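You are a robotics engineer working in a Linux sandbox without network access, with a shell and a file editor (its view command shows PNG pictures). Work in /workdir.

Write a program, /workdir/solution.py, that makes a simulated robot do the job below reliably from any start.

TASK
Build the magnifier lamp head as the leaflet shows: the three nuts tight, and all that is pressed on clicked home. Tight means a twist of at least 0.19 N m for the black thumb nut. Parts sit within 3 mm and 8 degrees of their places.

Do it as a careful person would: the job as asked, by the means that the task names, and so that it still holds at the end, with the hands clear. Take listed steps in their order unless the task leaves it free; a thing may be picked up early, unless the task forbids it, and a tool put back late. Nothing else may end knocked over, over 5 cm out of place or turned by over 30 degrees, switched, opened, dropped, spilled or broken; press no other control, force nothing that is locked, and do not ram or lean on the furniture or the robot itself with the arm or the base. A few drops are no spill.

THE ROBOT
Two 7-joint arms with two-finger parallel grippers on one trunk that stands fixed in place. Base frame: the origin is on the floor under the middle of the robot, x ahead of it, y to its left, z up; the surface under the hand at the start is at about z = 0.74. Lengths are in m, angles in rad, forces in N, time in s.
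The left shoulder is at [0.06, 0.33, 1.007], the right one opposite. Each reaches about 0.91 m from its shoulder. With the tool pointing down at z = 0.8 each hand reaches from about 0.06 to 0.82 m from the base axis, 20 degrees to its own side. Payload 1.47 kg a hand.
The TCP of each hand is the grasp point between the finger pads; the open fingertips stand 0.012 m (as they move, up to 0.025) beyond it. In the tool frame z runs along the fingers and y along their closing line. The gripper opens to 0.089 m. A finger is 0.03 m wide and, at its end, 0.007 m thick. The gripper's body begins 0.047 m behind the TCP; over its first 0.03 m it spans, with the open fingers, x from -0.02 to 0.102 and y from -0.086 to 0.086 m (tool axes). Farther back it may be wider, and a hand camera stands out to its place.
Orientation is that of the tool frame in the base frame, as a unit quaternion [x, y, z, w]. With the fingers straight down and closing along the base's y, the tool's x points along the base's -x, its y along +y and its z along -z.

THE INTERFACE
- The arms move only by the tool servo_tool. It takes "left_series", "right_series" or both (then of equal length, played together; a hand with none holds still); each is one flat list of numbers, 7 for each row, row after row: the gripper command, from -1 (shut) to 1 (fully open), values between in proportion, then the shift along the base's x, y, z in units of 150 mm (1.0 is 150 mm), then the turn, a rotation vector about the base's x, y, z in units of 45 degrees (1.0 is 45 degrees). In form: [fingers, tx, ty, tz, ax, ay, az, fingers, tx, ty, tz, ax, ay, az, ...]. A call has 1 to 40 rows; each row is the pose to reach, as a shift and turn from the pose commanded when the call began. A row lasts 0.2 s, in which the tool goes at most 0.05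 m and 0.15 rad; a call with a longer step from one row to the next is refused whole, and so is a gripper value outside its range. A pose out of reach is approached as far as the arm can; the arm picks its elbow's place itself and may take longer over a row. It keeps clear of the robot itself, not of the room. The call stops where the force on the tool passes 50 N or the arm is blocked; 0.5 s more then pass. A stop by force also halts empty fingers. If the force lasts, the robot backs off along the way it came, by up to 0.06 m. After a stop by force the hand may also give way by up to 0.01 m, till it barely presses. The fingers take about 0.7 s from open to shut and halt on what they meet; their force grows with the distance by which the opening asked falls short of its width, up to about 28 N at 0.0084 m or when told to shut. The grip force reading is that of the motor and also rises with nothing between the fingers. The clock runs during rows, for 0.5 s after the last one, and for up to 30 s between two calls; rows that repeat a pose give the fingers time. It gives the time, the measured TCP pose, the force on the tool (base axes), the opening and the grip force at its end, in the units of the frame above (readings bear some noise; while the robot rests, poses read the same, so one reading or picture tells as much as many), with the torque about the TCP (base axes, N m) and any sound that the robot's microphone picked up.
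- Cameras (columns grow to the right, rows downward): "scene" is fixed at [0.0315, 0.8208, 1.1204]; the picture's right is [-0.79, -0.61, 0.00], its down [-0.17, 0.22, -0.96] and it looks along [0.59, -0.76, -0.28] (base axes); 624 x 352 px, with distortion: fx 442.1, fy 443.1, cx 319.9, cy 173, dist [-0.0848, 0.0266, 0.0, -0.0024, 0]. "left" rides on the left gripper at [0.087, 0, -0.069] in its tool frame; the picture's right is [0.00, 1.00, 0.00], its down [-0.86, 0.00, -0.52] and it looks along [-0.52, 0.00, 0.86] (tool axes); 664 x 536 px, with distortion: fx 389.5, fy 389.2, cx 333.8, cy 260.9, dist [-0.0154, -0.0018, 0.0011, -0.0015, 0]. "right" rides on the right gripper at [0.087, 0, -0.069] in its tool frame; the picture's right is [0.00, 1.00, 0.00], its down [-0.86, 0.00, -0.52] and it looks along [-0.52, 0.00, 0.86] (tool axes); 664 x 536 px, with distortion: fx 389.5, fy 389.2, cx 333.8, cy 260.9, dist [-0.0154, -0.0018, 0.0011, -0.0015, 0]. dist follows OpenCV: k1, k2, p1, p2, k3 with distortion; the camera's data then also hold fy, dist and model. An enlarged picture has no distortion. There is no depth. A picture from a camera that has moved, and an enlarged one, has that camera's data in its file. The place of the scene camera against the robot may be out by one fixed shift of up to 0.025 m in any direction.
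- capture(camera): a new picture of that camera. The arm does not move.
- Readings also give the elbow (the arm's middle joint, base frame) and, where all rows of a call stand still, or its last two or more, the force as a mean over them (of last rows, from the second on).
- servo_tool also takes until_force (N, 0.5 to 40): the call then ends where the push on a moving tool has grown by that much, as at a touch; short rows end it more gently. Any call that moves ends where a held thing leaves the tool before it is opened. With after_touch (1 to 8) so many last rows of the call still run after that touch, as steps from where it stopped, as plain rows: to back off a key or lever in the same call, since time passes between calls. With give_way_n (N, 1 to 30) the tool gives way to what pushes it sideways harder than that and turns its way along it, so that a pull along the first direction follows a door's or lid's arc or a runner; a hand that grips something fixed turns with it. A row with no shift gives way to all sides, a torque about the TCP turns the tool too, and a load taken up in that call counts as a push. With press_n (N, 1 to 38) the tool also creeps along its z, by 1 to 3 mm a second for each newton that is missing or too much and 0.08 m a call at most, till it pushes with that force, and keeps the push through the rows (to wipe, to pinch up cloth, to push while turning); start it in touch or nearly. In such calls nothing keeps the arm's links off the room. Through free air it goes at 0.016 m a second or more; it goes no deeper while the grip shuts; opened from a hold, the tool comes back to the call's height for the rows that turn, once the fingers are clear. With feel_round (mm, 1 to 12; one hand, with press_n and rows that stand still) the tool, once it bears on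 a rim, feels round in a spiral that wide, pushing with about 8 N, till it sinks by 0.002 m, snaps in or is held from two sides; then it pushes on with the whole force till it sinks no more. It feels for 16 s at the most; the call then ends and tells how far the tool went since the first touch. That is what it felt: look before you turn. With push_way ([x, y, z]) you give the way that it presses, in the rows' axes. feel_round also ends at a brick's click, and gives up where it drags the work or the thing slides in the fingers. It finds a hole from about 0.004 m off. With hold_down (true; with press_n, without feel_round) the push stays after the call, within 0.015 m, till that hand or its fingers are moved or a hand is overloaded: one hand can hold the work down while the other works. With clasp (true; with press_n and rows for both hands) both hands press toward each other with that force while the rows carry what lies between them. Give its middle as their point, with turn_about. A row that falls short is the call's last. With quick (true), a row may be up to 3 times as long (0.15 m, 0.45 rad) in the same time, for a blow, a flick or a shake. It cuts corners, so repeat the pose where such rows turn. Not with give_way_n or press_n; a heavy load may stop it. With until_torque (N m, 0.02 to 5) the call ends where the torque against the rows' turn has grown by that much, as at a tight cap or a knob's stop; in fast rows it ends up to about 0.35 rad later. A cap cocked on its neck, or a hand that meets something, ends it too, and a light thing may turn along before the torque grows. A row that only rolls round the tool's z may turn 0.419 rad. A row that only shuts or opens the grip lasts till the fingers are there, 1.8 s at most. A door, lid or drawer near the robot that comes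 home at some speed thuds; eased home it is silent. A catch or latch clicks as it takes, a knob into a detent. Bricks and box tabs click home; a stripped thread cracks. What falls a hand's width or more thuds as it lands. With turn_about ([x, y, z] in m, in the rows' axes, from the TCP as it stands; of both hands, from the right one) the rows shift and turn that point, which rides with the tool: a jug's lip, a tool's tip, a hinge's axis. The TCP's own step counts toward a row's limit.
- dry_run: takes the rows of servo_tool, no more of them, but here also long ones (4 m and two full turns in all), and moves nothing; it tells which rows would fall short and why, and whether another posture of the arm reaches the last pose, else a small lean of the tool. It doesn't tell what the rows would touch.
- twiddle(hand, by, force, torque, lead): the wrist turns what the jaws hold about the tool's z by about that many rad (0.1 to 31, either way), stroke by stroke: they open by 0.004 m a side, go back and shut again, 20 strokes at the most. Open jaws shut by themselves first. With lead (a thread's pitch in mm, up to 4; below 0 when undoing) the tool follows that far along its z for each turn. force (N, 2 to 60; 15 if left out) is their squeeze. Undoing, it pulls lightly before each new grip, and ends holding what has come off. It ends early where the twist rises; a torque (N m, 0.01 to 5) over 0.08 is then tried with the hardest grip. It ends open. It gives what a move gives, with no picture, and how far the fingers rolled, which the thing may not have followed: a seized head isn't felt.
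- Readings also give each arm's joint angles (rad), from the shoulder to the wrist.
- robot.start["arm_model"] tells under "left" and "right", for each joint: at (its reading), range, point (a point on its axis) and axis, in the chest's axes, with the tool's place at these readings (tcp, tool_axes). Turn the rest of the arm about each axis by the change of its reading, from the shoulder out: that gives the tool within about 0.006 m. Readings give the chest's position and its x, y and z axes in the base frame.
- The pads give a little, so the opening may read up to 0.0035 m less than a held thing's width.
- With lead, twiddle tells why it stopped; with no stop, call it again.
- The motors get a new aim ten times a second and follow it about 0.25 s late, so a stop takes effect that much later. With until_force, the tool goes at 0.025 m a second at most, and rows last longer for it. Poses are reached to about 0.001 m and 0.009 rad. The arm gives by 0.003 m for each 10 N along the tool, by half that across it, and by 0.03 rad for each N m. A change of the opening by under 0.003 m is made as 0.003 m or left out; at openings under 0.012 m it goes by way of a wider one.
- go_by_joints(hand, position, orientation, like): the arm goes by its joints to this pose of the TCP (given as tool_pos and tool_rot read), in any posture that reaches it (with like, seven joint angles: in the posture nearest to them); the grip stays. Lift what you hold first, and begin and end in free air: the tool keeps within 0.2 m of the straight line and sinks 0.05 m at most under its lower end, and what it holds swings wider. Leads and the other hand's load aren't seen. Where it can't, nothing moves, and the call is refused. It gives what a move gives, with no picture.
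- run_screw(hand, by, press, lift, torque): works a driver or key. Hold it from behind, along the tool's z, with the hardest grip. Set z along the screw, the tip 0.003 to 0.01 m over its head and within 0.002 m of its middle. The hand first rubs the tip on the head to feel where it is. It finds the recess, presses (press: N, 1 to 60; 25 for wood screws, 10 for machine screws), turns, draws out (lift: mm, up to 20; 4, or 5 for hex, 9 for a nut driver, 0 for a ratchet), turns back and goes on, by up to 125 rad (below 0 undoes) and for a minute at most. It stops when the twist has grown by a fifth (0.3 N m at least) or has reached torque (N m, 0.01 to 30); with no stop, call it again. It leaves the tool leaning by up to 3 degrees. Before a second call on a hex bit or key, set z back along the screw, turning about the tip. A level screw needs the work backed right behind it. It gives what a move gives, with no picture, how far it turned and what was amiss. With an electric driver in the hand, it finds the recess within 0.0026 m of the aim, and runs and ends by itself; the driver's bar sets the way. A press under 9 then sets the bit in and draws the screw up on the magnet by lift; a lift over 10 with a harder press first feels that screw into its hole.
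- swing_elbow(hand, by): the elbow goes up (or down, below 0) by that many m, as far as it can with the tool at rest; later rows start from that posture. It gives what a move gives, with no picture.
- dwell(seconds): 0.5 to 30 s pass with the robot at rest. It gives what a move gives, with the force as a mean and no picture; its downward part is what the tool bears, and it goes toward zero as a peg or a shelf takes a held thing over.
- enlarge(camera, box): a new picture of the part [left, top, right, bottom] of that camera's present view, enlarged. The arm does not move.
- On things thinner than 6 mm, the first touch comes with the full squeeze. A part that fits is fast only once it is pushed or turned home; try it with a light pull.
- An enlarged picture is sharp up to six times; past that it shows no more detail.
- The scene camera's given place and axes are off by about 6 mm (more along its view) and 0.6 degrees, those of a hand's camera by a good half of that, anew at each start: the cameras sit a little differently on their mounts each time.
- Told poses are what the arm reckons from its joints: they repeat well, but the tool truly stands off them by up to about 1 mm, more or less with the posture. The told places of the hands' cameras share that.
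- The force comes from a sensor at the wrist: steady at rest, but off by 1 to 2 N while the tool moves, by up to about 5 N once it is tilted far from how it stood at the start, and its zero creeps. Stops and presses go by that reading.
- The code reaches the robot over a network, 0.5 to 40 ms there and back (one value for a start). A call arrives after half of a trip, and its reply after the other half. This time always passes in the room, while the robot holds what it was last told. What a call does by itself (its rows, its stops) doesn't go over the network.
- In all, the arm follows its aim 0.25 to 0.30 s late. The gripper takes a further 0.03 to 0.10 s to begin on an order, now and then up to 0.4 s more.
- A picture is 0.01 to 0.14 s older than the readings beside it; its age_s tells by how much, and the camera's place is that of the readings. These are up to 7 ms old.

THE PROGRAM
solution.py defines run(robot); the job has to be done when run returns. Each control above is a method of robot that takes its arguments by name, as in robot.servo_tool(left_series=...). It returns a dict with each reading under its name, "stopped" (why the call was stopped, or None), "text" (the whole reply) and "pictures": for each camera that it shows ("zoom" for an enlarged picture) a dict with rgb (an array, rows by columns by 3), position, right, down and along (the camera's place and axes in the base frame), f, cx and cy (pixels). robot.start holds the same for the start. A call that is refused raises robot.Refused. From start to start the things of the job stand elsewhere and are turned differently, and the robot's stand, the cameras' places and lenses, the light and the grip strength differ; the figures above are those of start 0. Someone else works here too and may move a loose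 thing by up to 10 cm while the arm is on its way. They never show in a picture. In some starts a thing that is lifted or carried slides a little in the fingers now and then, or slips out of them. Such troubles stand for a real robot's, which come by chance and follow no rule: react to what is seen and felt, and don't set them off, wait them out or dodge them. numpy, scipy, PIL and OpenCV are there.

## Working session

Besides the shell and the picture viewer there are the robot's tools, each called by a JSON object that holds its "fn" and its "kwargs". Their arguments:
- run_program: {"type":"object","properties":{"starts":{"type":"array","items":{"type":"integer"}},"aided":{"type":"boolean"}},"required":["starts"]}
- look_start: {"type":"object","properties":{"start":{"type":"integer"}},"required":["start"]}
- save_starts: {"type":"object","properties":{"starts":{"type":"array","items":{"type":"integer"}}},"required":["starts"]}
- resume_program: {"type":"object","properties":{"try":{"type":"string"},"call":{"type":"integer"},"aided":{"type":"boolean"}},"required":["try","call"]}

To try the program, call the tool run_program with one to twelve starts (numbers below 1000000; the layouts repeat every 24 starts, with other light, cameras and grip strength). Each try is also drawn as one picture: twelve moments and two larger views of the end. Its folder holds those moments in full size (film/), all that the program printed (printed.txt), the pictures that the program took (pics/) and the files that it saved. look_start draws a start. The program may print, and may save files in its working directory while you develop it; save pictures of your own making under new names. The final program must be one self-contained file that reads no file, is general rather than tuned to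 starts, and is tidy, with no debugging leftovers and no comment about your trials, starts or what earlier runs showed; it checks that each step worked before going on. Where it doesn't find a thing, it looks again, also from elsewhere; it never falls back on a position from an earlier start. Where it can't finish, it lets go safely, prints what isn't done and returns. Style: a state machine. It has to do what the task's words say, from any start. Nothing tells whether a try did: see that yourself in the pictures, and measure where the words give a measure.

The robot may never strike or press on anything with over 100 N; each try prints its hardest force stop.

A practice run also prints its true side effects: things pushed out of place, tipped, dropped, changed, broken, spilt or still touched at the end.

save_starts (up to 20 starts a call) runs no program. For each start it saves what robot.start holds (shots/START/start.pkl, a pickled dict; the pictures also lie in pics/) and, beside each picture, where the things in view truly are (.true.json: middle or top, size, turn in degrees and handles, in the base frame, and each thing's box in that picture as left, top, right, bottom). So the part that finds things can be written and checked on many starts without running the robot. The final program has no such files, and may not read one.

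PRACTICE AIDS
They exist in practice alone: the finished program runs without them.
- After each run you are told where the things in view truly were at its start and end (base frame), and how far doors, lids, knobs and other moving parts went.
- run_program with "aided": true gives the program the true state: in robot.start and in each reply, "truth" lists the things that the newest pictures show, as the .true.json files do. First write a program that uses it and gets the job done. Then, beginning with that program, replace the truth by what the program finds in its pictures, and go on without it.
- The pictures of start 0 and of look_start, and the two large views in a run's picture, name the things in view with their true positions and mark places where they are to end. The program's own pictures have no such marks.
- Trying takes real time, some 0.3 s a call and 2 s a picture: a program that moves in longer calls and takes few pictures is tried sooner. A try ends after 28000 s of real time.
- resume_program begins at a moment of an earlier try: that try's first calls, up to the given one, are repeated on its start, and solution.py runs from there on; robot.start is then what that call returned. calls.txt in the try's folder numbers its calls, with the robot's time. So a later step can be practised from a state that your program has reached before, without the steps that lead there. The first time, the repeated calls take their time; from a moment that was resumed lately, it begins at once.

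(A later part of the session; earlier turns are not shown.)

```bash
cd /workdir && ls -la . src dev && cat src/a_geometry.py
```

```text
.:
total 60
drwxr-xr-x  8 agent agent  4096 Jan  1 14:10 .
drwxr-xr-x 22 root  root   4096 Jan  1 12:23 ..
drwxr-xr-x  2 agent agent  4096 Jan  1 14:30 dev
-rw-r--r--  1 agent agent  1840 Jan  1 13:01 lib0.py
-rw-r--r--  1 agent agent  2713 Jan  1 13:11 lib1.py
-rw-r--r--  1 agent agent   721 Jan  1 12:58 mont.py
drwxr-xr-x  2 agent agent  4096 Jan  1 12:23 pics
drwxr-xr-x 20 agent agent  4096 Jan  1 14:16 runs
drwxr-xr-x 24 agent agent  4096 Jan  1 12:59 shots
-rw-r--r--  1 agent agent 14971 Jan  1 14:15 solution.py
drwxr-xr-x  2 agent agent  4096 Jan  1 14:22 src
drwxr-xr-x  3 agent agent  4096 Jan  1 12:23 start0

dev:
total 124
drwxr-xr-x 2 agent agent  4096 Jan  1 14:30 .
drwxr-xr-x 8 agent agent  4096 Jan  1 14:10 ..
-rw-r--r-- 1 agent agent  4770 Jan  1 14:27 cal.pkl
-rw-r--r-- 1 agent agent   336 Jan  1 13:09 cal0.npy
-rw-r--r-- 1 agent agent  3048 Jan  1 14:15 collect.py
-rw-r--r-- 1 agent agent  1215 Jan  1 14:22 data.py
-rw-r--r-- 1 agent agent  2936 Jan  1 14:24 dims.py
-rw-r--r-- 1 agent agent  2695 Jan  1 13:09 geo.py
-rw-r--r-- 1 agent agent   873 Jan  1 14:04 layouts.py
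-rw-r--r-- 1 agent agent  1114 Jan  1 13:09 m1.py
-rw-r--r-- 1 agent agent  1875 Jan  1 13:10 m2.py
-rw-r--r-- 1 agent agent   827 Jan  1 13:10 m3.py
-rw-r--r-- 1 agent agent  1186 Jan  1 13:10 m4.py
-rw-r--r-- 1 agent agent  1953 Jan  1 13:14 m5.py
-rw-r--r-- 1 agent agent 22995 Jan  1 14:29 small.pkl
-rw-r--r-- 1 agent agent   918 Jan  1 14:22 t1.py
-rw-r--r-- 1 agent agent   493 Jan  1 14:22 t2.py
-rw-r--r-- 1 agent agent  1507 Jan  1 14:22 t3.py
-rw-r--r-- 1 agent agent  2937 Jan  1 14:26 t4.py
-rw-r--r-- 1 agent agent  1393 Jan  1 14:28 t5.py
-rw-r--r-- 1 agent agent  2076 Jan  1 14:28 t6.py
-rw-r--r-- 1 agent agent  4545 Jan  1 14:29 t7.py
-rw-r--r-- 1 agent agent   991 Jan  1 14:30 t8.py
-rw-r--r-- 1 agent agent  1057 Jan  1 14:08 top.py

src:
total 52
drwxr-xr-x 2 agent agent  4096 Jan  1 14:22 .
drwxr-xr-x 8 agent agent  4096 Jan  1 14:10 ..
-rw-r--r-- 1 agent agent  8652 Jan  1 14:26 a_geometry.py
-rw-r--r-- 1 agent agent  3603 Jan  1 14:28 b_parts.py
-rw-r--r-- 1 agent agent 16374 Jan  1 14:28 c_vision.py
-rw-r--r-- 1 agent agent  8830 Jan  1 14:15 d_arm.py
"""Builds the magnifier lamp head in the order of its leaflet.

The file runs from the general to the particular: poses and solids, the parts, the cameras and
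the fitting of parts to pictures, the arms, what is known of the bench, the choice of grasps,
and last the state machine that does the job.  Lengths are in m unless they are marked MM.
"""
import enum
import functools
import itertools
from dataclasses import dataclass, field

import cv2
import numpy as np
from scipy.optimize import least_squares
from scipy.spatial.transform import Rotation

MM = 0.001
DEG = np.pi / 180
UP = np.array([0.0, 0.0, 1.0])
TABLE_Z = 0.740
MAT_Z = 0.750


# ---------------------------------------------------------------------------------------------
# Poses and solids
# ---------------------------------------------------------------------------------------------

def turn(vector):
    return Rotation.from_rotvec(np.asarray(vector, float)).as_matrix()


def turn_vector(matrix):
    return Rotation.from_matrix(matrix).as_rotvec()


def turn_onto(a, b):
    """The smallest turn that takes the unit vector a to b, as a rotation vector."""
    axis = np.cross(a, b)
    sine = np.linalg.norm(axis)
    return (axis / sine if sine > 1e-9 else np.array([1.0, 0, 0])) * np.arctan2(sine, a @ b)


def heading(angle):
    return np.array([np.cos(angle), np.sin(angle), 0.0])


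def azimuth(vector):
    return np.arctan2(vector[1], vector[0])


def wrap(angle, period=2 * np.pi):
    return (angle + period / 2) % period - period / 2


def apart(a, b):
    """The distance between two points as seen from above."""
    return float(np.hypot(a[0] - b[0], a[1] - b[1]))


class Pose:
    """A rigid motion.  pose @ other chains two of them; pose @ points moves points."""

    def __init__(self, p=(0, 0, 0), R=np.eye(3)):
        self.p = np.array(p, float)
        self.R = np.array(R, float)

    def __matmul__(self, other):
        if isinstance(other, Pose):
            return Pose(self.R @ other.p + self.p, self.R @ other.R)
        return np.asarray(other) @ self.R.T + self.p

    def inverse(self):
        return Pose(-self.p @ self.R, self.R.T)

    def shifted(self, by):
        return Pose(self.p + by, self.R)

    def at_height(self, z):
        return Pose((self.p[0], self.p[1], z), self.R)

    def nudged(self, step):
        """Shifted by step[:3] and turned about its origin by step[3:], in the outer axes."""
        return Pose(self.p + step[:3], turn(step[3:]) @ self.R)

    @property
    def yaw(self):
        return azimuth(self.R[:, 0])

    @property
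    def tilt(self):
        return float(np.arccos(np.clip(self.R[2, 2], -1, 1)))


def level(p=(0, 0, 0), yaw=0.0):
    return Pose(p, turn(UP * yaw))


def attitude(yaw, pitch=0.0):
    """A tool that points down with its camera looking along yaw; pitch raises the camera."""
    return turn(UP * yaw) @ turn((0, -pitch, 0)) @ np.diag([-1.0, 1.0, -1.0])


def lean_and_yaw(R):
    """Splits a tool's attitude so that R = turn(lean) @ attitude(yaw)."""
    lean = turn_onto(-UP, R[:, 2])
    return lean, azimuth(-(turn(-lean) @ R)[:, 0])


def slab(start, step, low, high):
    """Where the lines start + t * step enter and leave the span from low to high."""
    step = np.where(np.abs(step) < 1e-9, 1e-9, step)
    a, b = (low - start) / step, (high - start) / step
    return np.minimum(a, b), np.maximum(a, b)


def signed_distance(beyond):
    """The distance from a solid, given how far a point lies beyond each pair of its faces."""
    return np.linalg.norm(np.maximum(beyond, 0), axis=-1) + np.minimum(beyond.max(axis=-1), 0)


class Block:
    """A box between two corners, given in mm."""

    def __init__(self, low, high):
        self.low, self.high = np.minimum(low, high) * MM, np.maximum(low, high) * MM

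    def distance(self, points):
        return signed_distance(np.maximum(self.low - points, points - self.high))

    def crossed(self, starts, steps):
        enter, leave = slab(starts, steps, self.low, self.high)
        return np.maximum(enter.max(axis=1), 0) < np.minimum(leave.min(axis=1), 1)

    def skin(self, spacing):
        axes = [np.linspace(a, b, int(np.ceil((b - a) / spacing)) + 1)
                for a, b in zip(self.low, self.high)]
        points = np.stack(np.meshgrid(*axes), axis=-1).reshape(-1, 3)
        return points[self.distance(points) > -1e-6]


class Tube:
    """An upright tube, given in mm; with no inner radius it is a cylinder."""

    def __init__(self, inner, outer, bottom, top, at=(0, 0)):
        self.inner, self.outer = inner * MM, outer * MM
        self.bottom, self.top = bottom * MM, top * MM
        self.at = np.array(at[:2]) * MM

    def distance(self, points):
        r, z = np.linalg.norm(points[..., :2] - self.at, axis=-1), points[..., 2]
        radial = np.maximum(r - self.outer, self.inner - r if self.inner else -1.0)
        return signed_distance(np.stack([radial, np.maximum(z - self.top, self.bottom - z)], -1))

    def crossed(self, starts, steps):
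        enter, leave = slab(starts[:, 2], steps[:, 2], self.bottom, self.top)
        start, step = starts[:, :2] - self.at, steps[:, :2]
        square = (step ** 2).sum(axis=1) + 1e-12
        nearest = -(start * step).sum(axis=1) / square
        miss = ((start + nearest[:, None] * step) ** 2).sum(axis=1)
        outer, inner = (np.sqrt(np.maximum(r ** 2 - miss, 0) / square)
                        for r in (self.outer, self.inner))
        enter = np.maximum(np.maximum(enter, nearest - outer), 0)
        leave = np.minimum(np.minimum(leave, nearest + outer), 1)
        return (enter < leave) & ((enter < nearest - inner) | (leave > nearest + inner))

    def skin(self, spacing):
        count = max(8, int(2 * np.pi * self.outer / spacing))
        return np.concatenate([circle(r / MM, z / MM, self.at / MM, count)[:, :3]
                               for r in {self.inner, self.outer} for z in (self.bottom, self.top)])


def walls(at, half_x, half_y, thickness, top):
    """The four walls round a rectangular bay."""
    (x, y), far_x, far_y = at, half_x + thickness, half_y + thickness
    return [block for side in (1, -1) for block in (
        Block((x + side * half_x, y - far_y, 0), (x + side * far_x, y + far_y, top)),
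        Block((x - far_x, y + side * half_y, 0), (x + far_x, y + side * far_y, top)))]


def circle(radius, z, at=(0, 0), count=48, arc=(0, 360)):
    """Rows of a point and its tangent along a level circle that is given in mm."""
    angles = np.radians(arc[0] + (arc[1] - arc[0]) * (np.arange(count) + 0.5) / count)
    cos, sin, zero = np.cos(angles), np.sin(angles), np.zeros(count)
    return np.column_stack([(at[0] + radius * cos) * MM, (at[1] + radius * sin) * MM,
                            zero + z * MM, -sin, cos, zero])


def segment(a, b, count):
    a, b = np.multiply(a, MM), np.multiply(b, MM)
    along = np.linspace(0.12, 0.88, count)[:, None]
    return np.hstack([a + along * (b - a), np.tile((b - a) / np.linalg.norm(b - a), (count, 1))])


def rectangle(half_x, half_y, z, at=(0, 0), count=8):
    corners = [(at[0] + half_x * i, at[1] + half_y * j, z)
               for i, j in ((1, 1), (-1, 1), (-1, -1), (1, -1), (1, 1))]
    return np.concatenate([segment(a, b, count) for a, b in zip(corners, corners[1:])])


def lathed(*profile):
    """Points on a round thing with this profile of (radius, height) in mm."""
    return np.concatenate([circle(r, z, count=36)[:, :3] for r, z in profile])


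def rounded_box(x, y, z, radius):
    """Points on a standing box with rounded edges, given in mm."""
    points = [(np.multiply(corner, np.array([x, y, z]) / 2 - radius) + (0, 0, z / 2)
               + np.multiply(corner, way) / np.linalg.norm(way) * radius) * MM
              for corner in itertools.product((-1, 1), repeat=3)
              for way in itertools.product((0, 1), repeat=3) if any(way)]
    return np.array(points)


class Shape:
    """Solids, the edges that show on them, and points whose hull gives their outline."""

    def __init__(self, solids, edges=(), hull=None):
        self.solids = solids
        self.edges = np.concatenate([np.zeros((0, 6)), *edges])
        self.hull = hull

    def distance(self, points):
        return np.min([solid.distance(points) for solid in self.solids], axis=0)

    def hides(self, points, eye):
        steps = eye - points
        starts = points + steps * (1 * MM / np.linalg.norm(steps, axis=1, keepdims=True))
        return np.any([solid.crossed(starts, steps) for solid in self.solids], axis=0)

    def skin(self, spacing):
        return np.concatenate([solid.skin(spacing) for solid in self.solids])
```

```bash
cd /workdir && cat src/b_parts.py src/c_vision.py
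```

```text
# ---------------------------------------------------------------------------------------------
# The parts.  Each stands on its own origin; the housing's neck points along its x.
# ---------------------------------------------------------------------------------------------

STUDS = [60 * heading(angle * DEG)[:2] for angle in (0, 120, 240)]
SOCKETS = {angle: 84 * heading(angle * DEG)[:2] for angle in (30, 150, 270, 330, 90, 210)}
DRIVER_BAY, FUSE_BAY, HOOD_SEAT = (133.1, 0), (165, 0), (145, 0)

HOUSING = Shape(
    [Tube(38.8, 101.1, 0, 8), Tube(97.8, 101.1, 0, 27.9), Tube(46.5, 49, 0, 19.9),
     Block((98, -29, 0), (185, 29, 7.8)), Block((185, -14, 0), (207, 14, 20)),
     *walls(DRIVER_BAY, 13.9, 16.8, 2.2, 13.1), *walls(FUSE_BAY, 6, 9.9, 2.2, 13.1),
     *(Tube(0, 2.5, 0, 16.3, (x, y)) for x in (114, 176) for y in (-18.5, 18.5)),
     *(Tube(9.4, 11.9, 0, 14.5, at) for at in SOCKETS.values()),
     *(Tube(0, 5.5, 0, 30, at) for at in STUDS), *(Tube(0, 3, 0, 46.5, at) for at in STUDS)],
    [circle(101.1, 27.9, count=90), circle(97.8, 27.9, count=90), circle(97.8, 8, count=45),
     circle(38.8, 7.8, count=30), circle(49, 19.9, count=30),
     *(circle(r, z, at, count) for at in SOCKETS.values()
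       for r, z, count in ((11.9, 14.5, 12), (11.9, 8, 16), (9.4, 8, 16), (3.1, 8.1, 10))),
     *(segment((102, y, 7), (184, y, 7), 14) for y in (-28.9, 28.9)),
     *(rectangle(x + wall, y + wall, 8, at, 6) for wall in (0, 2.2)
       for x, y, at in ((13.9, 16.8, DRIVER_BAY), (6, 9.9, FUSE_BAY)))])

CUSHION = Shape([Tube(38.4, 45, 0, 9)], [circle(38.4, 9)],
                lathed((43.8, 0), (45, 1.2), (45, 7.8), (43.8, 9)))
LENS = Shape([Tube(40.4, 45, 0, 15), Tube(0, 45, 0, 4)], [circle(40.4, 15), circle(45, 15)])
CLAMP = Shape([Tube(39.2, 43, 0, 13), Tube(39.2, 47.5, 0, 3),
               *(Tube(3.5, 10.5, 0, 3, at) for at in STUDS)],
              [circle(39.2, 13), circle(43, 13), *(circle(3.55, 3, at, 16) for at in STUDS),
               *(circle(10.5, 3, at, 12, (angle - 80, angle + 80))
                 for at, angle in zip(STUDS, (0, 120, 240)))])
NUT = Shape([Tube(0, 12.2, 3.5, 14), Tube(0, 7, 0, 4)],
            [circle(3.3, 14, count=12), circle(3.3, 0, count=12), circle(7, 0, count=16),
             circle(12.2, 14, count=24)],
            lathed((7, 0), (12.2, 3.5), (12.2, 14)))
BULB = Shape([Tube(0, 9, 0, 17.5)], [circle(6, 17.5, count=24)],
             lathed((8, 0), (9, 1), (9, 16.5), (8, 17.5), (3, 18.3)))
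FUSE = Shape([Block((-5, -9, 0), (5, 9, 19))],
             [circle(1.5, 19, (0, y), 10) for y in (-4.5, 4.5)], rounded_box(10, 18, 19, 1))
DRIVER = Shape([Block((-13, -16, 0), (13, 16, 21))],
               [segment((-9, y + side, 21), (9, y + side, 21), 4)
                for y in (-9, -3, 3, 9) for side in (-1.2, 1.2)], rounded_box(26, 32, 21, 1))
HOOD = Shape([Block((-37.5, -24.5, 0), (37.5, 24.5, 28)), Tube(0, 5, 0, 37)],
             [rectangle(37.5, 24.5, 28, count=12)], rounded_box(75, 49, 28, 1))
KNOB = Shape([Tube(0, 10.6, 0, 15.5)], [circle(3, 0, count=16)],
             lathed((10.6, 0), (10.6, 14.3), (9.5, 15.5)))
DIFFUSER = Shape([Tube(72.3, 75, 6, 19), Tube(72.3, 104.5, 6, 8.5), Tube(100, 104.5, 0, 8.5)],
                 [circle(72.3, 19, count=72), circle(75, 19, count=72)],
                 lathed((104.5, 0), (104.5, 8.5)))


@dataclass(frozen=True)
class Paint:
    """A colour: hue and its spread in degrees, and least saturation.  No hue means black."""
    hue: float = None
    spread: float = 0.0
    saturation: float = 0.0


MAT_BLUE = Paint(213, 20, 0.25)
MAT_RGB = np.array([76.0, 96.0, 121.0])


# ---------------------------------------------------------------------------------------------
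# Pictures, and fitting shapes to them
# ---------------------------------------------------------------------------------------------

def tip_length(gap):
    """How far the fingertips stand beyond the TCP at this opening."""
    return np.sqrt(0.055 ** 2 - (gap / 2 - 0.00895) ** 2) - 0.03004


def fingers(gap):
    half, tip = gap / 2 / MM, tip_length(gap) / MM
    return Shape([block for side in (1, -1) for block in (
        Block((-16, side * half, tip - 39), (16, side * (half + 7), tip)),
        Block((-8, side * (half + 7), tip - 39), (8, side * (half + 13), tip - 8)),
        Block((-18, side * max(half - 16, 0), -47), (18, side * (half + 32), tip - 39)))])


class View:
    """One picture of a hand's camera, with the camera's corrected pose."""

    def __init__(self, picture, tool, gap, correction, balance=1.0):
        self.rgb, self.tool, self.gap, self.balance = picture["rgb"], tool, gap, balance
        self.f, self.c = picture["f"], np.array([picture["cx"], picture["cy"]])
        axes = np.transpose([picture["right"], picture["down"], picture["along"]])
        self.told = Pose(picture["position"], Rotation.from_matrix(axes).as_matrix())
        self.camera = self.told @ correction

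    def tone(self):
        return cv2.GaussianBlur(np.sqrt(self.rgb.astype(np.float32) + 4), (0, 0), 0.7)

    def hsv(self):
        smooth = cv2.GaussianBlur((self.rgb * self.balance / 255).astype(np.float32), (0, 0), 1)
        return cv2.cvtColor(smooth, cv2.COLOR_RGB2HSV)

    def painted(self, paint):
        """1 for the pixels of this colour."""
        hue, saturation, value = cv2.split(self.hsv)
        if paint.hue is None:
            mask = (value < 0.6 * np.percentile(value[::4, ::4], 60)) & (saturation < 0.3)
        else:
            mask = (abs(wrap(hue - paint.hue, 360)) < paint.spread) & (saturation > paint.saturation)
        return mask.astype(np.float32)

    def project(self, points):
        local = (points - self.camera.p) @ self.camera.R
        return local[..., :2] / np.maximum(local[..., 2:], 1e-3) * self.f + self.c

    def depth(self, points):
        return (points - self.camera.p) @ self.camera.R[:, 2]

    def rays(self, pixels):
        flat = (np.asarray(pixels, float) - self.c) / self.f
        return np.concatenate([flat, np.ones_like(flat[..., :1])], axis=-1) @ self.camera.R.T

    def planes(self, pixels, normals):
        """The normals of the planes through the camera and lines in the picture."""
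        offset = -(normals * (pixels - self.c)).sum(axis=-1, keepdims=True) / self.f
        planes = np.concatenate([normals, offset], axis=-1) @ self.camera.R.T
        return planes / np.linalg.norm(planes, axis=-1, keepdims=True)

    def shows(self, points, cover=()):
        """Which points are in the frame and hidden by neither the fingers nor the cover."""
        pixels = self.project(points)
        shown = np.all((pixels > 4) & (pixels < np.array(self.rgb.shape[1::-1]) - 5), axis=1)
        for shape, pose in [(fingers(self.gap), self.tool), *cover]:
            inward = pose.inverse()
            shown &= ~shape.hides(inward @ points, inward @ self.camera.p)
        return shown

    def unobstructed(self):
        """1 for the pixels that look past the fingers."""
        height, width = self.rgb.shape[:2]
        pixels = np.stack(np.meshgrid(np.arange(2, width, 4), np.arange(2, height, 4)), axis=-1)
        shown = self.shows(self.camera.p + 0.3 * self.rays(pixels.reshape(-1, 2)))
        mask = cv2.erode(shown.reshape(pixels.shape[:2]).astype(np.float32), np.ones((5, 5)))
        return cv2.resize(mask, (width, height), interpolation=cv2.INTER_NEAREST)

    def sample(self, image, pixels):
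        pixels = pixels.astype(np.float32)
        return cv2.remap(image, pixels[..., 0], pixels[..., 1], cv2.INTER_LINEAR)


def outline(view, points, count=48):
    """Rows of a point and its tangent, spread evenly round the outline of a convex hull."""
    pixels = view.project(points)
    order = cv2.convexHull(pixels.astype(np.float32), returnPoints=False)[:, 0]
    order = np.append(order, order[0])
    run = np.concatenate([[0], np.cumsum(np.linalg.norm(np.diff(pixels[order], axis=0), axis=1))])
    stations = (np.arange(count) + 0.5) / count * run[-1]
    side = np.searchsorted(run, stations) - 1
    a, b = points[order[side]], points[order[side + 1]]
    share = (stations - run[side]) / (run[side + 1] - run[side])
    return np.hstack([a + share[:, None] * (b - a),
                      (b - a) / np.linalg.norm(b - a, axis=1, keepdims=True)])


def trace(view, shape, pose, window, cover=()):
    """Seeks the picture's edges within a window of the shape's visible ones.

    Gives the shape's points, the planes through the camera in which their edges were seen,
    and for each whether an edge was seen at all.
    """
    edges = np.hstack([pose @ shape.edges[:, :3], shape.edges[:, 3:] @ pose.R.T])
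    edges = edges[~shape.hides(shape.edges[:, :3], pose.inverse() @ view.camera.p)]
    if shape.hull is not None:
        edges = np.vstack([edges, outline(view, pose @ shape.hull)])
    edges = edges[view.shows(edges[:, :3], cover)]
    if not len(edges):
        return np.zeros((0, 3)), np.zeros((0, 3)), np.zeros(0, bool)
    points = edges[:, :3]
    pixels = view.project(points)
    along = view.project(points + 1e-4 * edges[:, 3:]) - pixels
    along /= np.linalg.norm(along, axis=1, keepdims=True) + 1e-12
    normals = along[:, ::-1] * (1, -1)
    spacing = np.maximum(window * view.f / view.depth(points), 1.5) / 10
    offsets = spacing[:, None] * np.arange(-11, 12)
    middle = pixels[:, None] + offsets[..., None] * normals[:, None]
    reach = np.maximum(spacing, 0.8)[:, None, None] * normals[:, None]
    change = sum(view.sample(view.tone, middle + reach + aside * along[:, None])
                 - view.sample(view.tone, middle - reach + aside * along[:, None])
                 for aside in (-1.5, 0, 1.5))
    strength = np.linalg.norm(change, axis=2) / 3
    before, at, after = strength[:, :-2], strength[:, 1:-1], strength[:, 2:]
    merit = np.sqrt(at) * ((at >= before) & (at >= after) & (at > 0.3))
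    best = (merit * np.exp(-0.5 * (np.arange(-10, 11) / 7) ** 2)).argmax(axis=1)
    pick = np.arange(len(points)), best
    fraction = 0.5 * (before - after)[pick] / np.minimum((before - 2 * at + after)[pick], -1e-6)
    found = pixels + (spacing * (best - 10 + np.clip(fraction, -1, 1)))[:, None] * normals
    return points, view.planes(found, normals), merit[pick] > 0


@dataclass
class Fit:
    pose: Pose
    matched: int
    visible: int

    @property
    def share(self):
        return self.matched / max(self.visible, 1)

    @property
    def merit(self):
        return self.matched - 0.5 * self.visible


def fit(views, shape, pose, freedom, windows, cover=(), axes=np.eye(3)):
    """Moves the shape until its edges lie on those of the pictures.

    freedom says how far it may be from the given pose, along and about the given axes.
    """
    both = np.kron(np.eye(2), axes)
    stiffness = both @ np.diag(1 / np.square(freedom)) @ both.T
    moved = np.zeros(6)
    for window in np.multiply(windows, MM):
        traces = [trace(view, shape, pose, window, cover) for view in views]
        points, planes, seen = (np.concatenate(column) for column in zip(*traces))
        eyes = np.repeat([view.camera.p for view in views], [len(t[0]) for t in traces], axis=0)
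        misses = (planes * (points - eyes)).sum(axis=1)
        slopes = np.hstack([planes, np.cross(points - pose.p, planes)])
        step = np.zeros(6)
        for _ in range(4):
            scale = 0.3 * window
            weights = seen / (1 + ((misses + slopes @ step) / scale) ** 2) ** 2 / (3 * scale) ** 2
            step = -np.linalg.solve(slopes.T * weights @ slopes + stiffness,
                                    slopes.T * weights @ misses + stiffness @ moved)
        pose, moved = pose.nudged(step), moved + step
    return Fit(pose, int((seen & (np.abs(misses + slopes @ step) < 0.5 * window)).sum()), len(seen))


def calibrate(views, pose, cover):
    """How a camera truly sits on its mount, from views all round the housing at this pose.

    Gives the correction to the camera's told pose and the housing's pose, or None.
    """
    sights = []
    for view in views:
        result = find_housing([view], pose, cover, loose=True)
        if result:
            moved = [(shape, result.pose @ pose.inverse() @ at) for shape, at in cover]
            points, planes, seen = trace(view, HOUSING, result.pose, 0.8 * MM, moved)
            sights.append((view.told, result.pose.inverse() @ points[seen],
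                           planes[seen] @ view.camera.R))
    if len(sights) < len(views) - 1:
        return None

    def unpack(x):
        return Pose(x[:3], turn(x[3:6])), pose.nudged(np.array([x[6], x[7], 0, 0, 0, x[8]]))

    def misses(x):
        correction, housing = unpack(x)
        sways = x[9:].reshape(-1, 3)
        rows = [(planes * ((told.shifted(sway) @ correction).inverse() @ housing @ points))
                .sum(axis=1) / (0.3 * MM) for (told, points, planes), sway in zip(sights, sways)]
        return np.concatenate([*rows, x[:3] / (5 * MM), x[3:6] / (0.5 * DEG), x[9:] / (0.4 * MM)])

    solution = least_squares(misses, np.zeros(9 + 3 * len(sights)), x_scale=1e-3)
    return unpack(least_squares(misses, solution.x, x_scale=1e-3, loss="soft_l1").x)


class Chart:
    """A level grid over a stretch of the bench, onto which pictures are laid."""

    CELL = 1.5 * MM

    def __init__(self, low, high):
        self.low = np.array(low[:2], float)
        self.x, self.y = np.meshgrid(*(np.arange(a, b, self.CELL) for a, b in zip(low, high)))

    def points(self, z):
        return np.stack([self.x, self.y, np.full_like(self.x, z)], axis=-1)

    def blend(self, views, z, images):
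        """The mean over the views of an image of each, as it falls on the plane at z."""
        total, count = 0.0, 0.0
        for view, image in zip(views, images):
            pixels = view.project(self.points(z))
            shown = view.sample(view.unobstructed, pixels)
            total, count = total + view.sample(image, pixels) * shown, count + shown
        return total / np.maximum(count, 1)

    def grain(self, views, z):
        """Edges at the height z, as complex numbers whose angle is twice that of the edge."""
        total, count = 0.0, 0.0
        for view in views:
            pixels = view.project(self.points(z))
            shown = cv2.erode(view.sample(view.unobstructed, pixels), np.ones((3, 3)))
            tone = view.sample(view.tone, pixels)
            slope = cv2.Sobel(tone, cv2.CV_32F, 1, 0) + 1j * cv2.Sobel(tone, cv2.CV_32F, 0, 1)
            tensor = (slope ** 2).sum(axis=2)
            total, count = total - shown * tensor / (np.abs(tensor) + 8), count + shown
        return total / np.maximum(count, 1)

    def peaks(self, score, least, spacing, most=6):
        score = score.copy()
        for _ in range(most):
            index = np.unravel_index(score.argmax(), score.shape)
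            if score[index] < least:
                return
            yield np.array([self.x[index], self.y[index]]), index
            score[np.hypot(self.x - self.x[index], self.y - self.y[index]) < spacing] = -np.inf

    def search(self, views, shape, z, yaws=(0.0,)):
        """Poses standing at z where the pictures show the shape's topmost edges, best first."""
        top = shape.edges[:, 2].max()
        edges = shape.edges[shape.edges[:, 2] > top - 0.5 * MM]
        grain = self.grain(views, z + top)
        half = int(np.linalg.norm(edges[:, :2], axis=1).max() / self.CELL) + 4
        scores = []
        for yaw in yaws:
            cells = np.round((level(yaw=yaw) @ edges[:, :3])[:, :2] / self.CELL).astype(int) + half
            stencil = np.zeros((2 * half + 1,) * 2, complex)
            np.add.at(stencil, (cells[:, 1], cells[:, 0]),
                      np.exp(2j * (np.arctan2(edges[:, 4], edges[:, 3]) + yaw)) / len(edges))
            scores.append(sum(cv2.filter2D(part(grain).astype(np.float32), -1, part(stencil),
                                           borderType=cv2.BORDER_CONSTANT)
                              for part in (np.real, np.imag)))
        return [level((*place, z), yaws[np.array(scores)[(slice(None), *index)].argmax()])
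                for place, index in self.peaks(np.max(scores, axis=0), 0.15, 0.03)]


def find_housing(views, near, cover=(), loose=False, radius=0.02):
    """The housing's fit within a radius of this pose; cover is what sits in it there."""
    freedom = (0.01, 0.01, 0.01, 0.02, 0.02, 0.2) if loose else (0.01, 0.01, 1e-3, 1e-3, 1e-3, 0.2)
    chart = Chart(near.p[:2] - radius - 0.105, near.p[:2] + radius + 0.105)
    for centre in chart.search(views, HOUSING, MAT_Z)[:2]:
        fits = []
        for yaw in near.yaw + DEG * np.array([0, 4, -4, 8, -8, 12, -12, 17, -17, 22, -22]):
            pose = level(centre.p, yaw)
            moved = [(shape, pose @ near.inverse() @ at) for shape, at in cover]
            fits.append(fit(views, HOUSING, pose, freedom, (5, 4, 3, 2, 1.5, 1, 0.8, 0.8), moved))
            if fits[-1].share > 0.72:
                break
        best = max(fits, key=lambda result: result.share)
        if best.share > 0.55 and best.matched > 100:
            return best
    return None


def blob(view, paint, centre, radius):
    """The border pixels of the patch of this colour that lies in a ball about the centre."""
    middle, reach = view.project(centre), view.f * radius / view.depth(centre)
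    disc = cv2.circle(np.zeros(view.rgb.shape[:2], np.uint8), middle.astype(int), int(reach), 1, -1)
    brush = cv2.getStructuringElement(cv2.MORPH_ELLIPSE, (2 * int(reach / 22) + 1,) * 2)
    mask = cv2.morphologyEx(disc * view.painted(paint).astype(np.uint8), cv2.MORPH_OPEN, brush)
    borders = cv2.findContours(mask, cv2.RETR_EXTERNAL, cv2.CHAIN_APPROX_SIMPLE)[0]
    border = max(borders, key=lambda b: cv2.contourArea(cv2.convexHull(b)), default=None)
    if border is None or cv2.contourArea(cv2.convexHull(border)) < 0.25 * reach ** 2:
        return None
    return border[:, 0].astype(float)


def all_attitudes(spins):
    """Turns that point a part's top in all directions, with each of these spins about it."""
    height = np.linspace(1, -1, 240)
    tops = [np.sqrt(1 - z * z) * heading(2.39996 * i) + z * UP for i, z in enumerate(height)]
    return np.array([turn(turn_onto(UP, top)) for top in tops])[:, None] @ spins


def candidates(views, shape, paint, centre, spins, most=12):
    """Poses, with their tops in different directions, that fill the coloured patch in each view."""
    middle = UP * shape.hull[:, 2].max() / 2
    hull = shape.hull - middle
    attitudes = all_attitudes(np.array([turn(UP * spin) for spin in spins])).reshape(-1, 3, 3)
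    ways = np.array([heading(angle)[:2] for angle in np.arange(20) * np.pi / 10])
    for margin in (9 * MM, 3 * MM):
        planes, levels = [], []
        for view in views:
            border = blob(view, paint, centre, np.linalg.norm(hull, axis=1).max() + margin)
            if border is None:
                return []
            planes.append(view.planes(border[(border @ ways.T).argmax(axis=0)], ways))
            levels.append(planes[-1] @ view.camera.p)
        planes = np.concatenate(planes)
        room = np.concatenate(levels) - ((planes @ attitudes) @ hull.T).max(axis=2)
        weights = np.ones_like(room)
        for scale in np.array([4, 2, 1, 1]) * MM:
            weighted = planes.T * weights[:, None]
            centres = np.linalg.solve(weighted @ planes + 1e-6 * np.eye(3),
                                      weighted @ room[..., None])[..., 0]
            weights = 1 / (1 + ((room - centres @ planes.T) / scale) ** 2)
        order = np.argsort(-weights.sum(axis=1))
        centre = centres[order[0]]
    poses = []
    while len(poses) < most and len(order):
        R = attitudes[order[0]]
        poses.append(Pose(centres[order[0]] - R @ middle, R))
        order = order[attitudes[order, :, 2] @ R[:, 2] < np.cos(28 * DEG)]
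    return poses
```

```bash
cd /workdir && cat src/d_arm.py dev/collect.py dev/data.py
```

```text
# ---------------------------------------------------------------------------------------------
# The arms
# ---------------------------------------------------------------------------------------------

WIDE_OPEN = 0.0888
TRAVEL_Z = 0.865
WRIST_BEHIND = 0.2468
WRIST_ASIDE = 0.076
WRIST_REACH = 0.649


class Trouble(Exception):
    """A move or a look did not come out as it had to."""


class Arm:
    """One arm with its gripper and its camera."""

    def __init__(self, robot, side, readings):
        self.robot, self.side, self.readings = robot, side, readings
        self.sign = 1 if side == "left" else -1
        chest = Pose(readings["chest position"], np.transpose(readings["chest axes"]))
        self.shoulder = chest @ readings["arm_model"][side]["point"][0]
        self.opening = WIDE_OPEN
        self.stopped = None
        self.snapped = False
        picture = readings["pictures"][side]
        self.lens = View(picture, self.pose, self.gap, Pose())
        self.mount = self.pose.inverse() @ self.lens.camera
        self.correction = Pose()

    def reading(self, name):
        return np.array(self.readings[f"{self.side}_{name}"], float)

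    @property
    def pose(self):
        rotation = Rotation.from_quat(self.reading("tool_rot"))
        return Pose(self.reading("tool_pos"), rotation.as_matrix())

    @property
    def gap(self):
        return float(self.reading("finger_gap"))

    @property
    def force(self):
        return self.reading("contact_force")

    # What the arm can reach

    def slack(self, pose):
        """How much farther the arm could stretch with the tool at this pose."""
        along = pose.R[:, 2]
        out = pose.p - WRIST_BEHIND * along - self.shoulder
        across = np.linalg.norm(out - (out @ along) * along)
        return WRIST_REACH - np.hypot(across - WRIST_ASIDE, out @ along)

    def twist(self, pose):
        """About how far the last joint stands from the lower end of its one turn."""
        lean, yaw = lean_and_yaw(pose.R)
        out = pose.p - WRIST_BEHIND * pose.R[:, 2] - self.shoulder
        forearm = heading(azimuth(out)) - 0.3 * UP
        return (yaw - azimuth(turn(-lean) @ forearm)) % (2 * np.pi)

    def comfort(self, pose):
        """At least 0 where the pose is in reach; 1 where it is far from all limits."""
        twist = self.twist(pose)
        return min(1.0, (self.slack(pose) - 4 * MM) / 0.04,
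                   (min(twist, 2 * np.pi - twist) - 10 * DEG) / (30 * DEG))

    def can_reach(self, goals):
        """Asks the robot whether the hand can travel to these poses one after the other."""
        here = start = self.pose
        path = []
        for goal in goals:
            path += self.route(here, goal, stride=0.3, swing=0.8)
            here = goal
        try:
            reply = self.robot.dry_run(**self.series(path[:40], start))
        except self.robot.Refused:
            return False
        return "fall short" not in reply["text"]

    # Paths

    def line(self, a, b, stride=0.045, swing=0.14):
        """Poses from a to b, turning the way that keeps the last joint within its range."""
        (lean_a, yaw_a), (lean_b, yaw_b) = lean_and_yaw(a.R), lean_and_yaw(b.R)
        needed = self.twist(b) - self.twist(a)
        roll = needed + wrap(yaw_b - yaw_a - needed)
        if apart(a.p, b.p) < 0.02 and abs(wrap(roll)) < 0.1:
            roll = wrap(roll)
        count = max(np.linalg.norm(b.p - a.p) / stride,
                    np.hypot(1.2 * np.linalg.norm(lean_b - lean_a), roll) / swing, 1)
        return [Pose(a.p + t * (b.p - a.p),
                     turn(lean_a + t * (lean_b - lean_a)) @ attitude(yaw_a + t * roll))
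                for t in np.linspace(0, 1, int(np.ceil(count)) + 1)[1:]]

    def route(self, a, b, **pace):
        """Poses from a to b: up, across at a safe height, and down."""
        corners = [a] + [end.at_height(TRAVEL_Z) for end in (a, b) if end.p[2] < TRAVEL_Z] + [b]
        return [pose for p, q in zip(corners, corners[1:]) for pose in self.line(p, q, **pace)]

    def rows(self, steps):
        fingers = float(np.clip(2 * self.opening / WIDE_OPEN - 1, -1, 1))
        return {f"{self.side}_series": [float(value) for shift, rotation in steps for value in
                                        (fingers, *(shift / 0.15), *(rotation / (np.pi / 4)))]}

    def series(self, path, start):
        return self.rows([(pose.p - start.p, turn_vector(pose.R @ start.R.T)) for pose in path])

    # Moves

    def servo(self, series, **options):
        reply = self.robot.servo_tool(**series, **options)
        self.readings.update(reply)
        self.stopped = reply["stopped"]
        heard = reply["text"].partition("heard")[2]
        self.snapped = self.snapped or "snap" in heard or "click" in heard

    def follow(self, path, **options):
        """Runs a path in calls of at most 40 rows and less than half a turn each."""
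        start = self.pose
        while path:
            turns = [np.linalg.norm(turn_vector(pose.R @ start.R.T)) for pose in path[:40]]
            count = next((i for i, angle in enumerate(turns) if angle > 2.9), len(turns))
            self.servo(self.series(path[:count], start), **options)
            if self.stopped:
                return
            start, path = path[count - 1], path[count:]

    def miss(self, goal):
        return (np.linalg.norm(goal.p - self.pose.p),
                np.linalg.norm(turn_vector(goal.R @ self.pose.R.T)))

    def travel(self, goal):
        self.follow(self.route(self.pose, goal))
        distance, angle = self.miss(goal)
        if self.stopped or distance > 0.02 or angle > 0.1:
            raise Trouble(f"the {self.side} hand did not get where it was sent")

    def move(self, goal, stride=0.045, **options):
        self.follow(self.line(self.pose, goal, stride), **options)

    def shift(self, by, stride=0.045, **options):
        self.move(self.pose.shifted(by), stride, **options)

    def settle(self, goal, within=0.3 * MM):
        """Corrects the tool's place until it is this near to the goal, as seen from above."""
        for attempt in range(7):
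            off = apart(self.pose.p, goal.p) - within - attempt * 0.04 * MM
            distance, angle = self.miss(goal)
            if off < 0 and distance < 1 * MM and angle < 0.5 * DEG:
                return
            self.move(goal)
        if distance > 3 * MM or angle > 2 * DEG:
            raise Trouble(f"the {self.side} hand does not settle")

    def stay(self, rows=1, **options):
        self.servo(self.rows([(np.zeros(3), np.zeros(3))] * rows), **options)

    def grip(self, opening):
        self.opening = opening
        self.stay()

    def roll(self, angle, sink=0.0, pace=0.41, **options):
        """Turns the tool about its own axis; above 0 is clockwise as seen from above."""
        axis = self.pose.R[:, 2]
        parts = np.linspace(0, 1, int(np.ceil(abs(angle) / pace)) + 1)[1:]
        if len(parts):
            self.servo(self.rows([(axis * sink * t, axis * angle * t) for t in parts]), **options)

    def park(self):
        home = self.shoulder + (0.23, 0.12 * self.sign, 0.0)
        if np.linalg.norm(self.pose.p - home) > 0.02:
            twist = np.clip(self.twist(self.pose), 60 * DEG, 300 * DEG)
            self.travel(Pose(home, attitude(azimuth(home - self.shoulder) + twist)))

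    # Looks

    def look(self, centre=None, radius=None):
        """A picture of the whole view, or an enlarged one of a ball about this centre."""
        height, width = self.lens.rgb.shape[:2]
        box = np.array([0.0, 0.0, width, height])
        if centre is not None:
            point = (self.pose @ self.mount @ self.correction).inverse() @ centre
            half = np.minimum(self.lens.f * radius / point[2] * np.array([width / height, 1]),
                              box[2:] / 2)
            middle = np.clip(point[:2] / point[2] * self.lens.f + self.lens.c, half, box[2:] - half)
            box = np.concatenate([middle - half, middle + half])
        reply = self.robot.enlarge(camera=self.side, box=[int(round(edge)) for edge in box])
        return View(reply["pictures"]["zoom"], self.pose, self.gap, self.correction)

    def vantage(self, point, yaw, distance, least_lean=0.0):
        """A pose in reach whose tool axis runs through the point, leaning as little as it can."""
        outward = heading(azimuth(point - self.shoulder))
        for lean in np.arange(least_lean, 50 * DEG, 5 * DEG):
            R = turn(np.cross(outward, UP) * lean) @ attitude(yaw)
            pose = Pose(point - distance * R[:, 2], R)
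            if self.slack(pose.at_height(max(pose.p[2], TRAVEL_Z))) > 12 * MM:
                break
        return pose

    def yaw_for(self, point, twist):
        return azimuth(point - self.shoulder) + twist


class View:
    def __init__(self, picture, tool, gap, correction):
        self.picture=picture; self.rgb=picture['rgb']; self.tool=tool; self.gap=gap
        self.f=picture['f']; self.c=np.array([picture['cx'],picture['cy']])
        self.camera=Pose(picture['position'],Rotation.from_matrix(np.array([picture['right'],picture['down'],picture['along']]).T).as_matrix())
import pickle
np.set_printoptions(precision=3,suppress=True,linewidth=170)
LOG=[]
def rec(a,label,v):
    p=dict(v.picture); p['rgb']=cv2.imencode('.png',p['rgb'])[1]
    LOG.append(dict(label=label,side=a.side,pic=p,p=v.tool.p,R=v.tool.R,gap=v.gap,joints=a.reading('joint angles'),twist=a.twist(a.pose)))
def run(robot):
    S=dict(robot.start); L=Arm(robot,'left',S); R=Arm(robot,'right',S)
    truth={}
    def note():
        for t in robot.capture(camera='scene')['truth']: truth[(t['name'],tuple(t['centre']))]=t
    for t in robot.start['truth']: truth[(t['name'],tuple(t['centre']))]=t
    orig=robot.enlarge
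    class Rb:
        Refused=robot.Refused
        def __getattr__(s,n): return getattr(robot,n)
        def enlarge(s,**k):
            r=orig(**k)
            for t in r.get('truth',[]):
                if not any(u['name']==t['name'] and np.linalg.norm(np.subtract(u['centre'],t['centre']))<0.005 for u in truth.values()): truth[(t['name'],tuple(t['centre']))]=t
            return r
    L.robot=R.robot=Rb()
    try:
        R.park()
        for a in (L,R):
            a.travel(Pose((0.27,0.14*a.sign,1.16),attitude(np.pi,-55*DEG))); rec(a,'overview',a.look()); a.park()
        hood=[t for t in truth.values() if t['name']=='neck hood'][0]['centre']
        H=np.array([hood[0]-0.163,hood[1]-0.08,0.76])
        for a in (L,R):
            for dy in (0.0,0.17,0.34):
                a.travel(Pose((H[0]-0.13,H[1]+dy*a.sign+0.03*a.sign,1.04),attitude(np.pi,-45*DEG))); rec(a,'survey',a.look())
            for tw,d,lean in ((30,0.17,0),(120,0.17,0),(210,0.17,0),(300,0.17,0),(300,0.10,0),(120,0.10,0),(200,0.14,25)):
                a.travel(a.vantage(H,a.yaw_for(H,tw*DEG),d,lean*DEG)); rec(a,'housing',a.look())
            rng=np.random.default_rng(0)
            for t in list(truth.values()):
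                c=np.array(t['centre'])
                if (c[1]>H[1])!=(a is L): continue
                big=max(t['size'])
                P=c+np.r_[rng.normal(0,0.003,2),0]; P[2]=0.757
                far=c[0]>H[0]+0.13
                tws=(40,160,280) if not far else (20,70,290)
                if a.twist(a.pose)>np.pi: tws=tws[::-1]
                for k,tw in enumerate(tws):
                    g=a.vantage(P,a.yaw_for(P,tw*DEG),0.085 if big<0.2 else 0.14)
                    if k==0: a.travel(g)
                    else: a.roll(-(tw-tws[k-1])*DEG)
                    rec(a,(t['name'],tuple(c)),a.look(P,big*0.6+0.02))
            a.park()
    finally:
        pickle.dump(dict(log=LOG,truth=list(truth.values()),start={k:v for k,v in robot.start.items() if k!='pictures'}),open('data.pkl','wb'))
        print('time',S['time_s'],len(LOG))
import pickle,glob,sys,time,numpy as np,cv2
np.set_printoptions(precision=2,suppress=True,linewidth=190)
import os
for f in sorted(glob.glob('/workdir/src/[a-z]_*.py')): exec(compile(open(f).read(),f,'exec'))
def load(run):
    D=pickle.load(open(f'/workdir/runs/{run}/data.pkl','rb'))
    for l in D['log']:
        l['pic']['rgb']=cv2.imdecode(l['pic']['rgb'],1)
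    return D
def mk(l,corr=None): return View(l['pic'],Pose(l['p'],l['R']),l['gap'],corr or Pose())
RUNS=['013_start2']+[f'014_start{s}' for s in (4,6,10,11,14,16)]
def draw(v,shape,pose,cover=(),sc=1.0,window=0.8e-3,im=None):
    if im is None: im=cv2.resize(v.rgb[...,::-1],None,fx=sc,fy=sc,interpolation=cv2.INTER_CUBIC)
    P,pl,seen=trace(v,shape,pose,window,cover); m=np.abs((pl*(P-v.camera.p)).sum(1))<window/2
    for u,s in zip((v.project(P)+0.5)*sc-0.5,seen&m): cv2.circle(im,(int(u[0]*16),int(u[1]*16)),20,(0,255,0) if s else (0,0,255),-1,cv2.LINE_AA,4)
    return im
def grid(ims,cols):
    while len(ims)%cols: ims=ims+[ims[0]*0]
    return np.vstack([np.hstack(ims[i:i+cols]) for i in range(0,len(ims),cols)])
def htrue(D):
    h=[t for t in D['truth'] if t['name']=='neck hood'][0]['centre']; return level((h[0]-0.163,h[1]-0.08,0.75))
```

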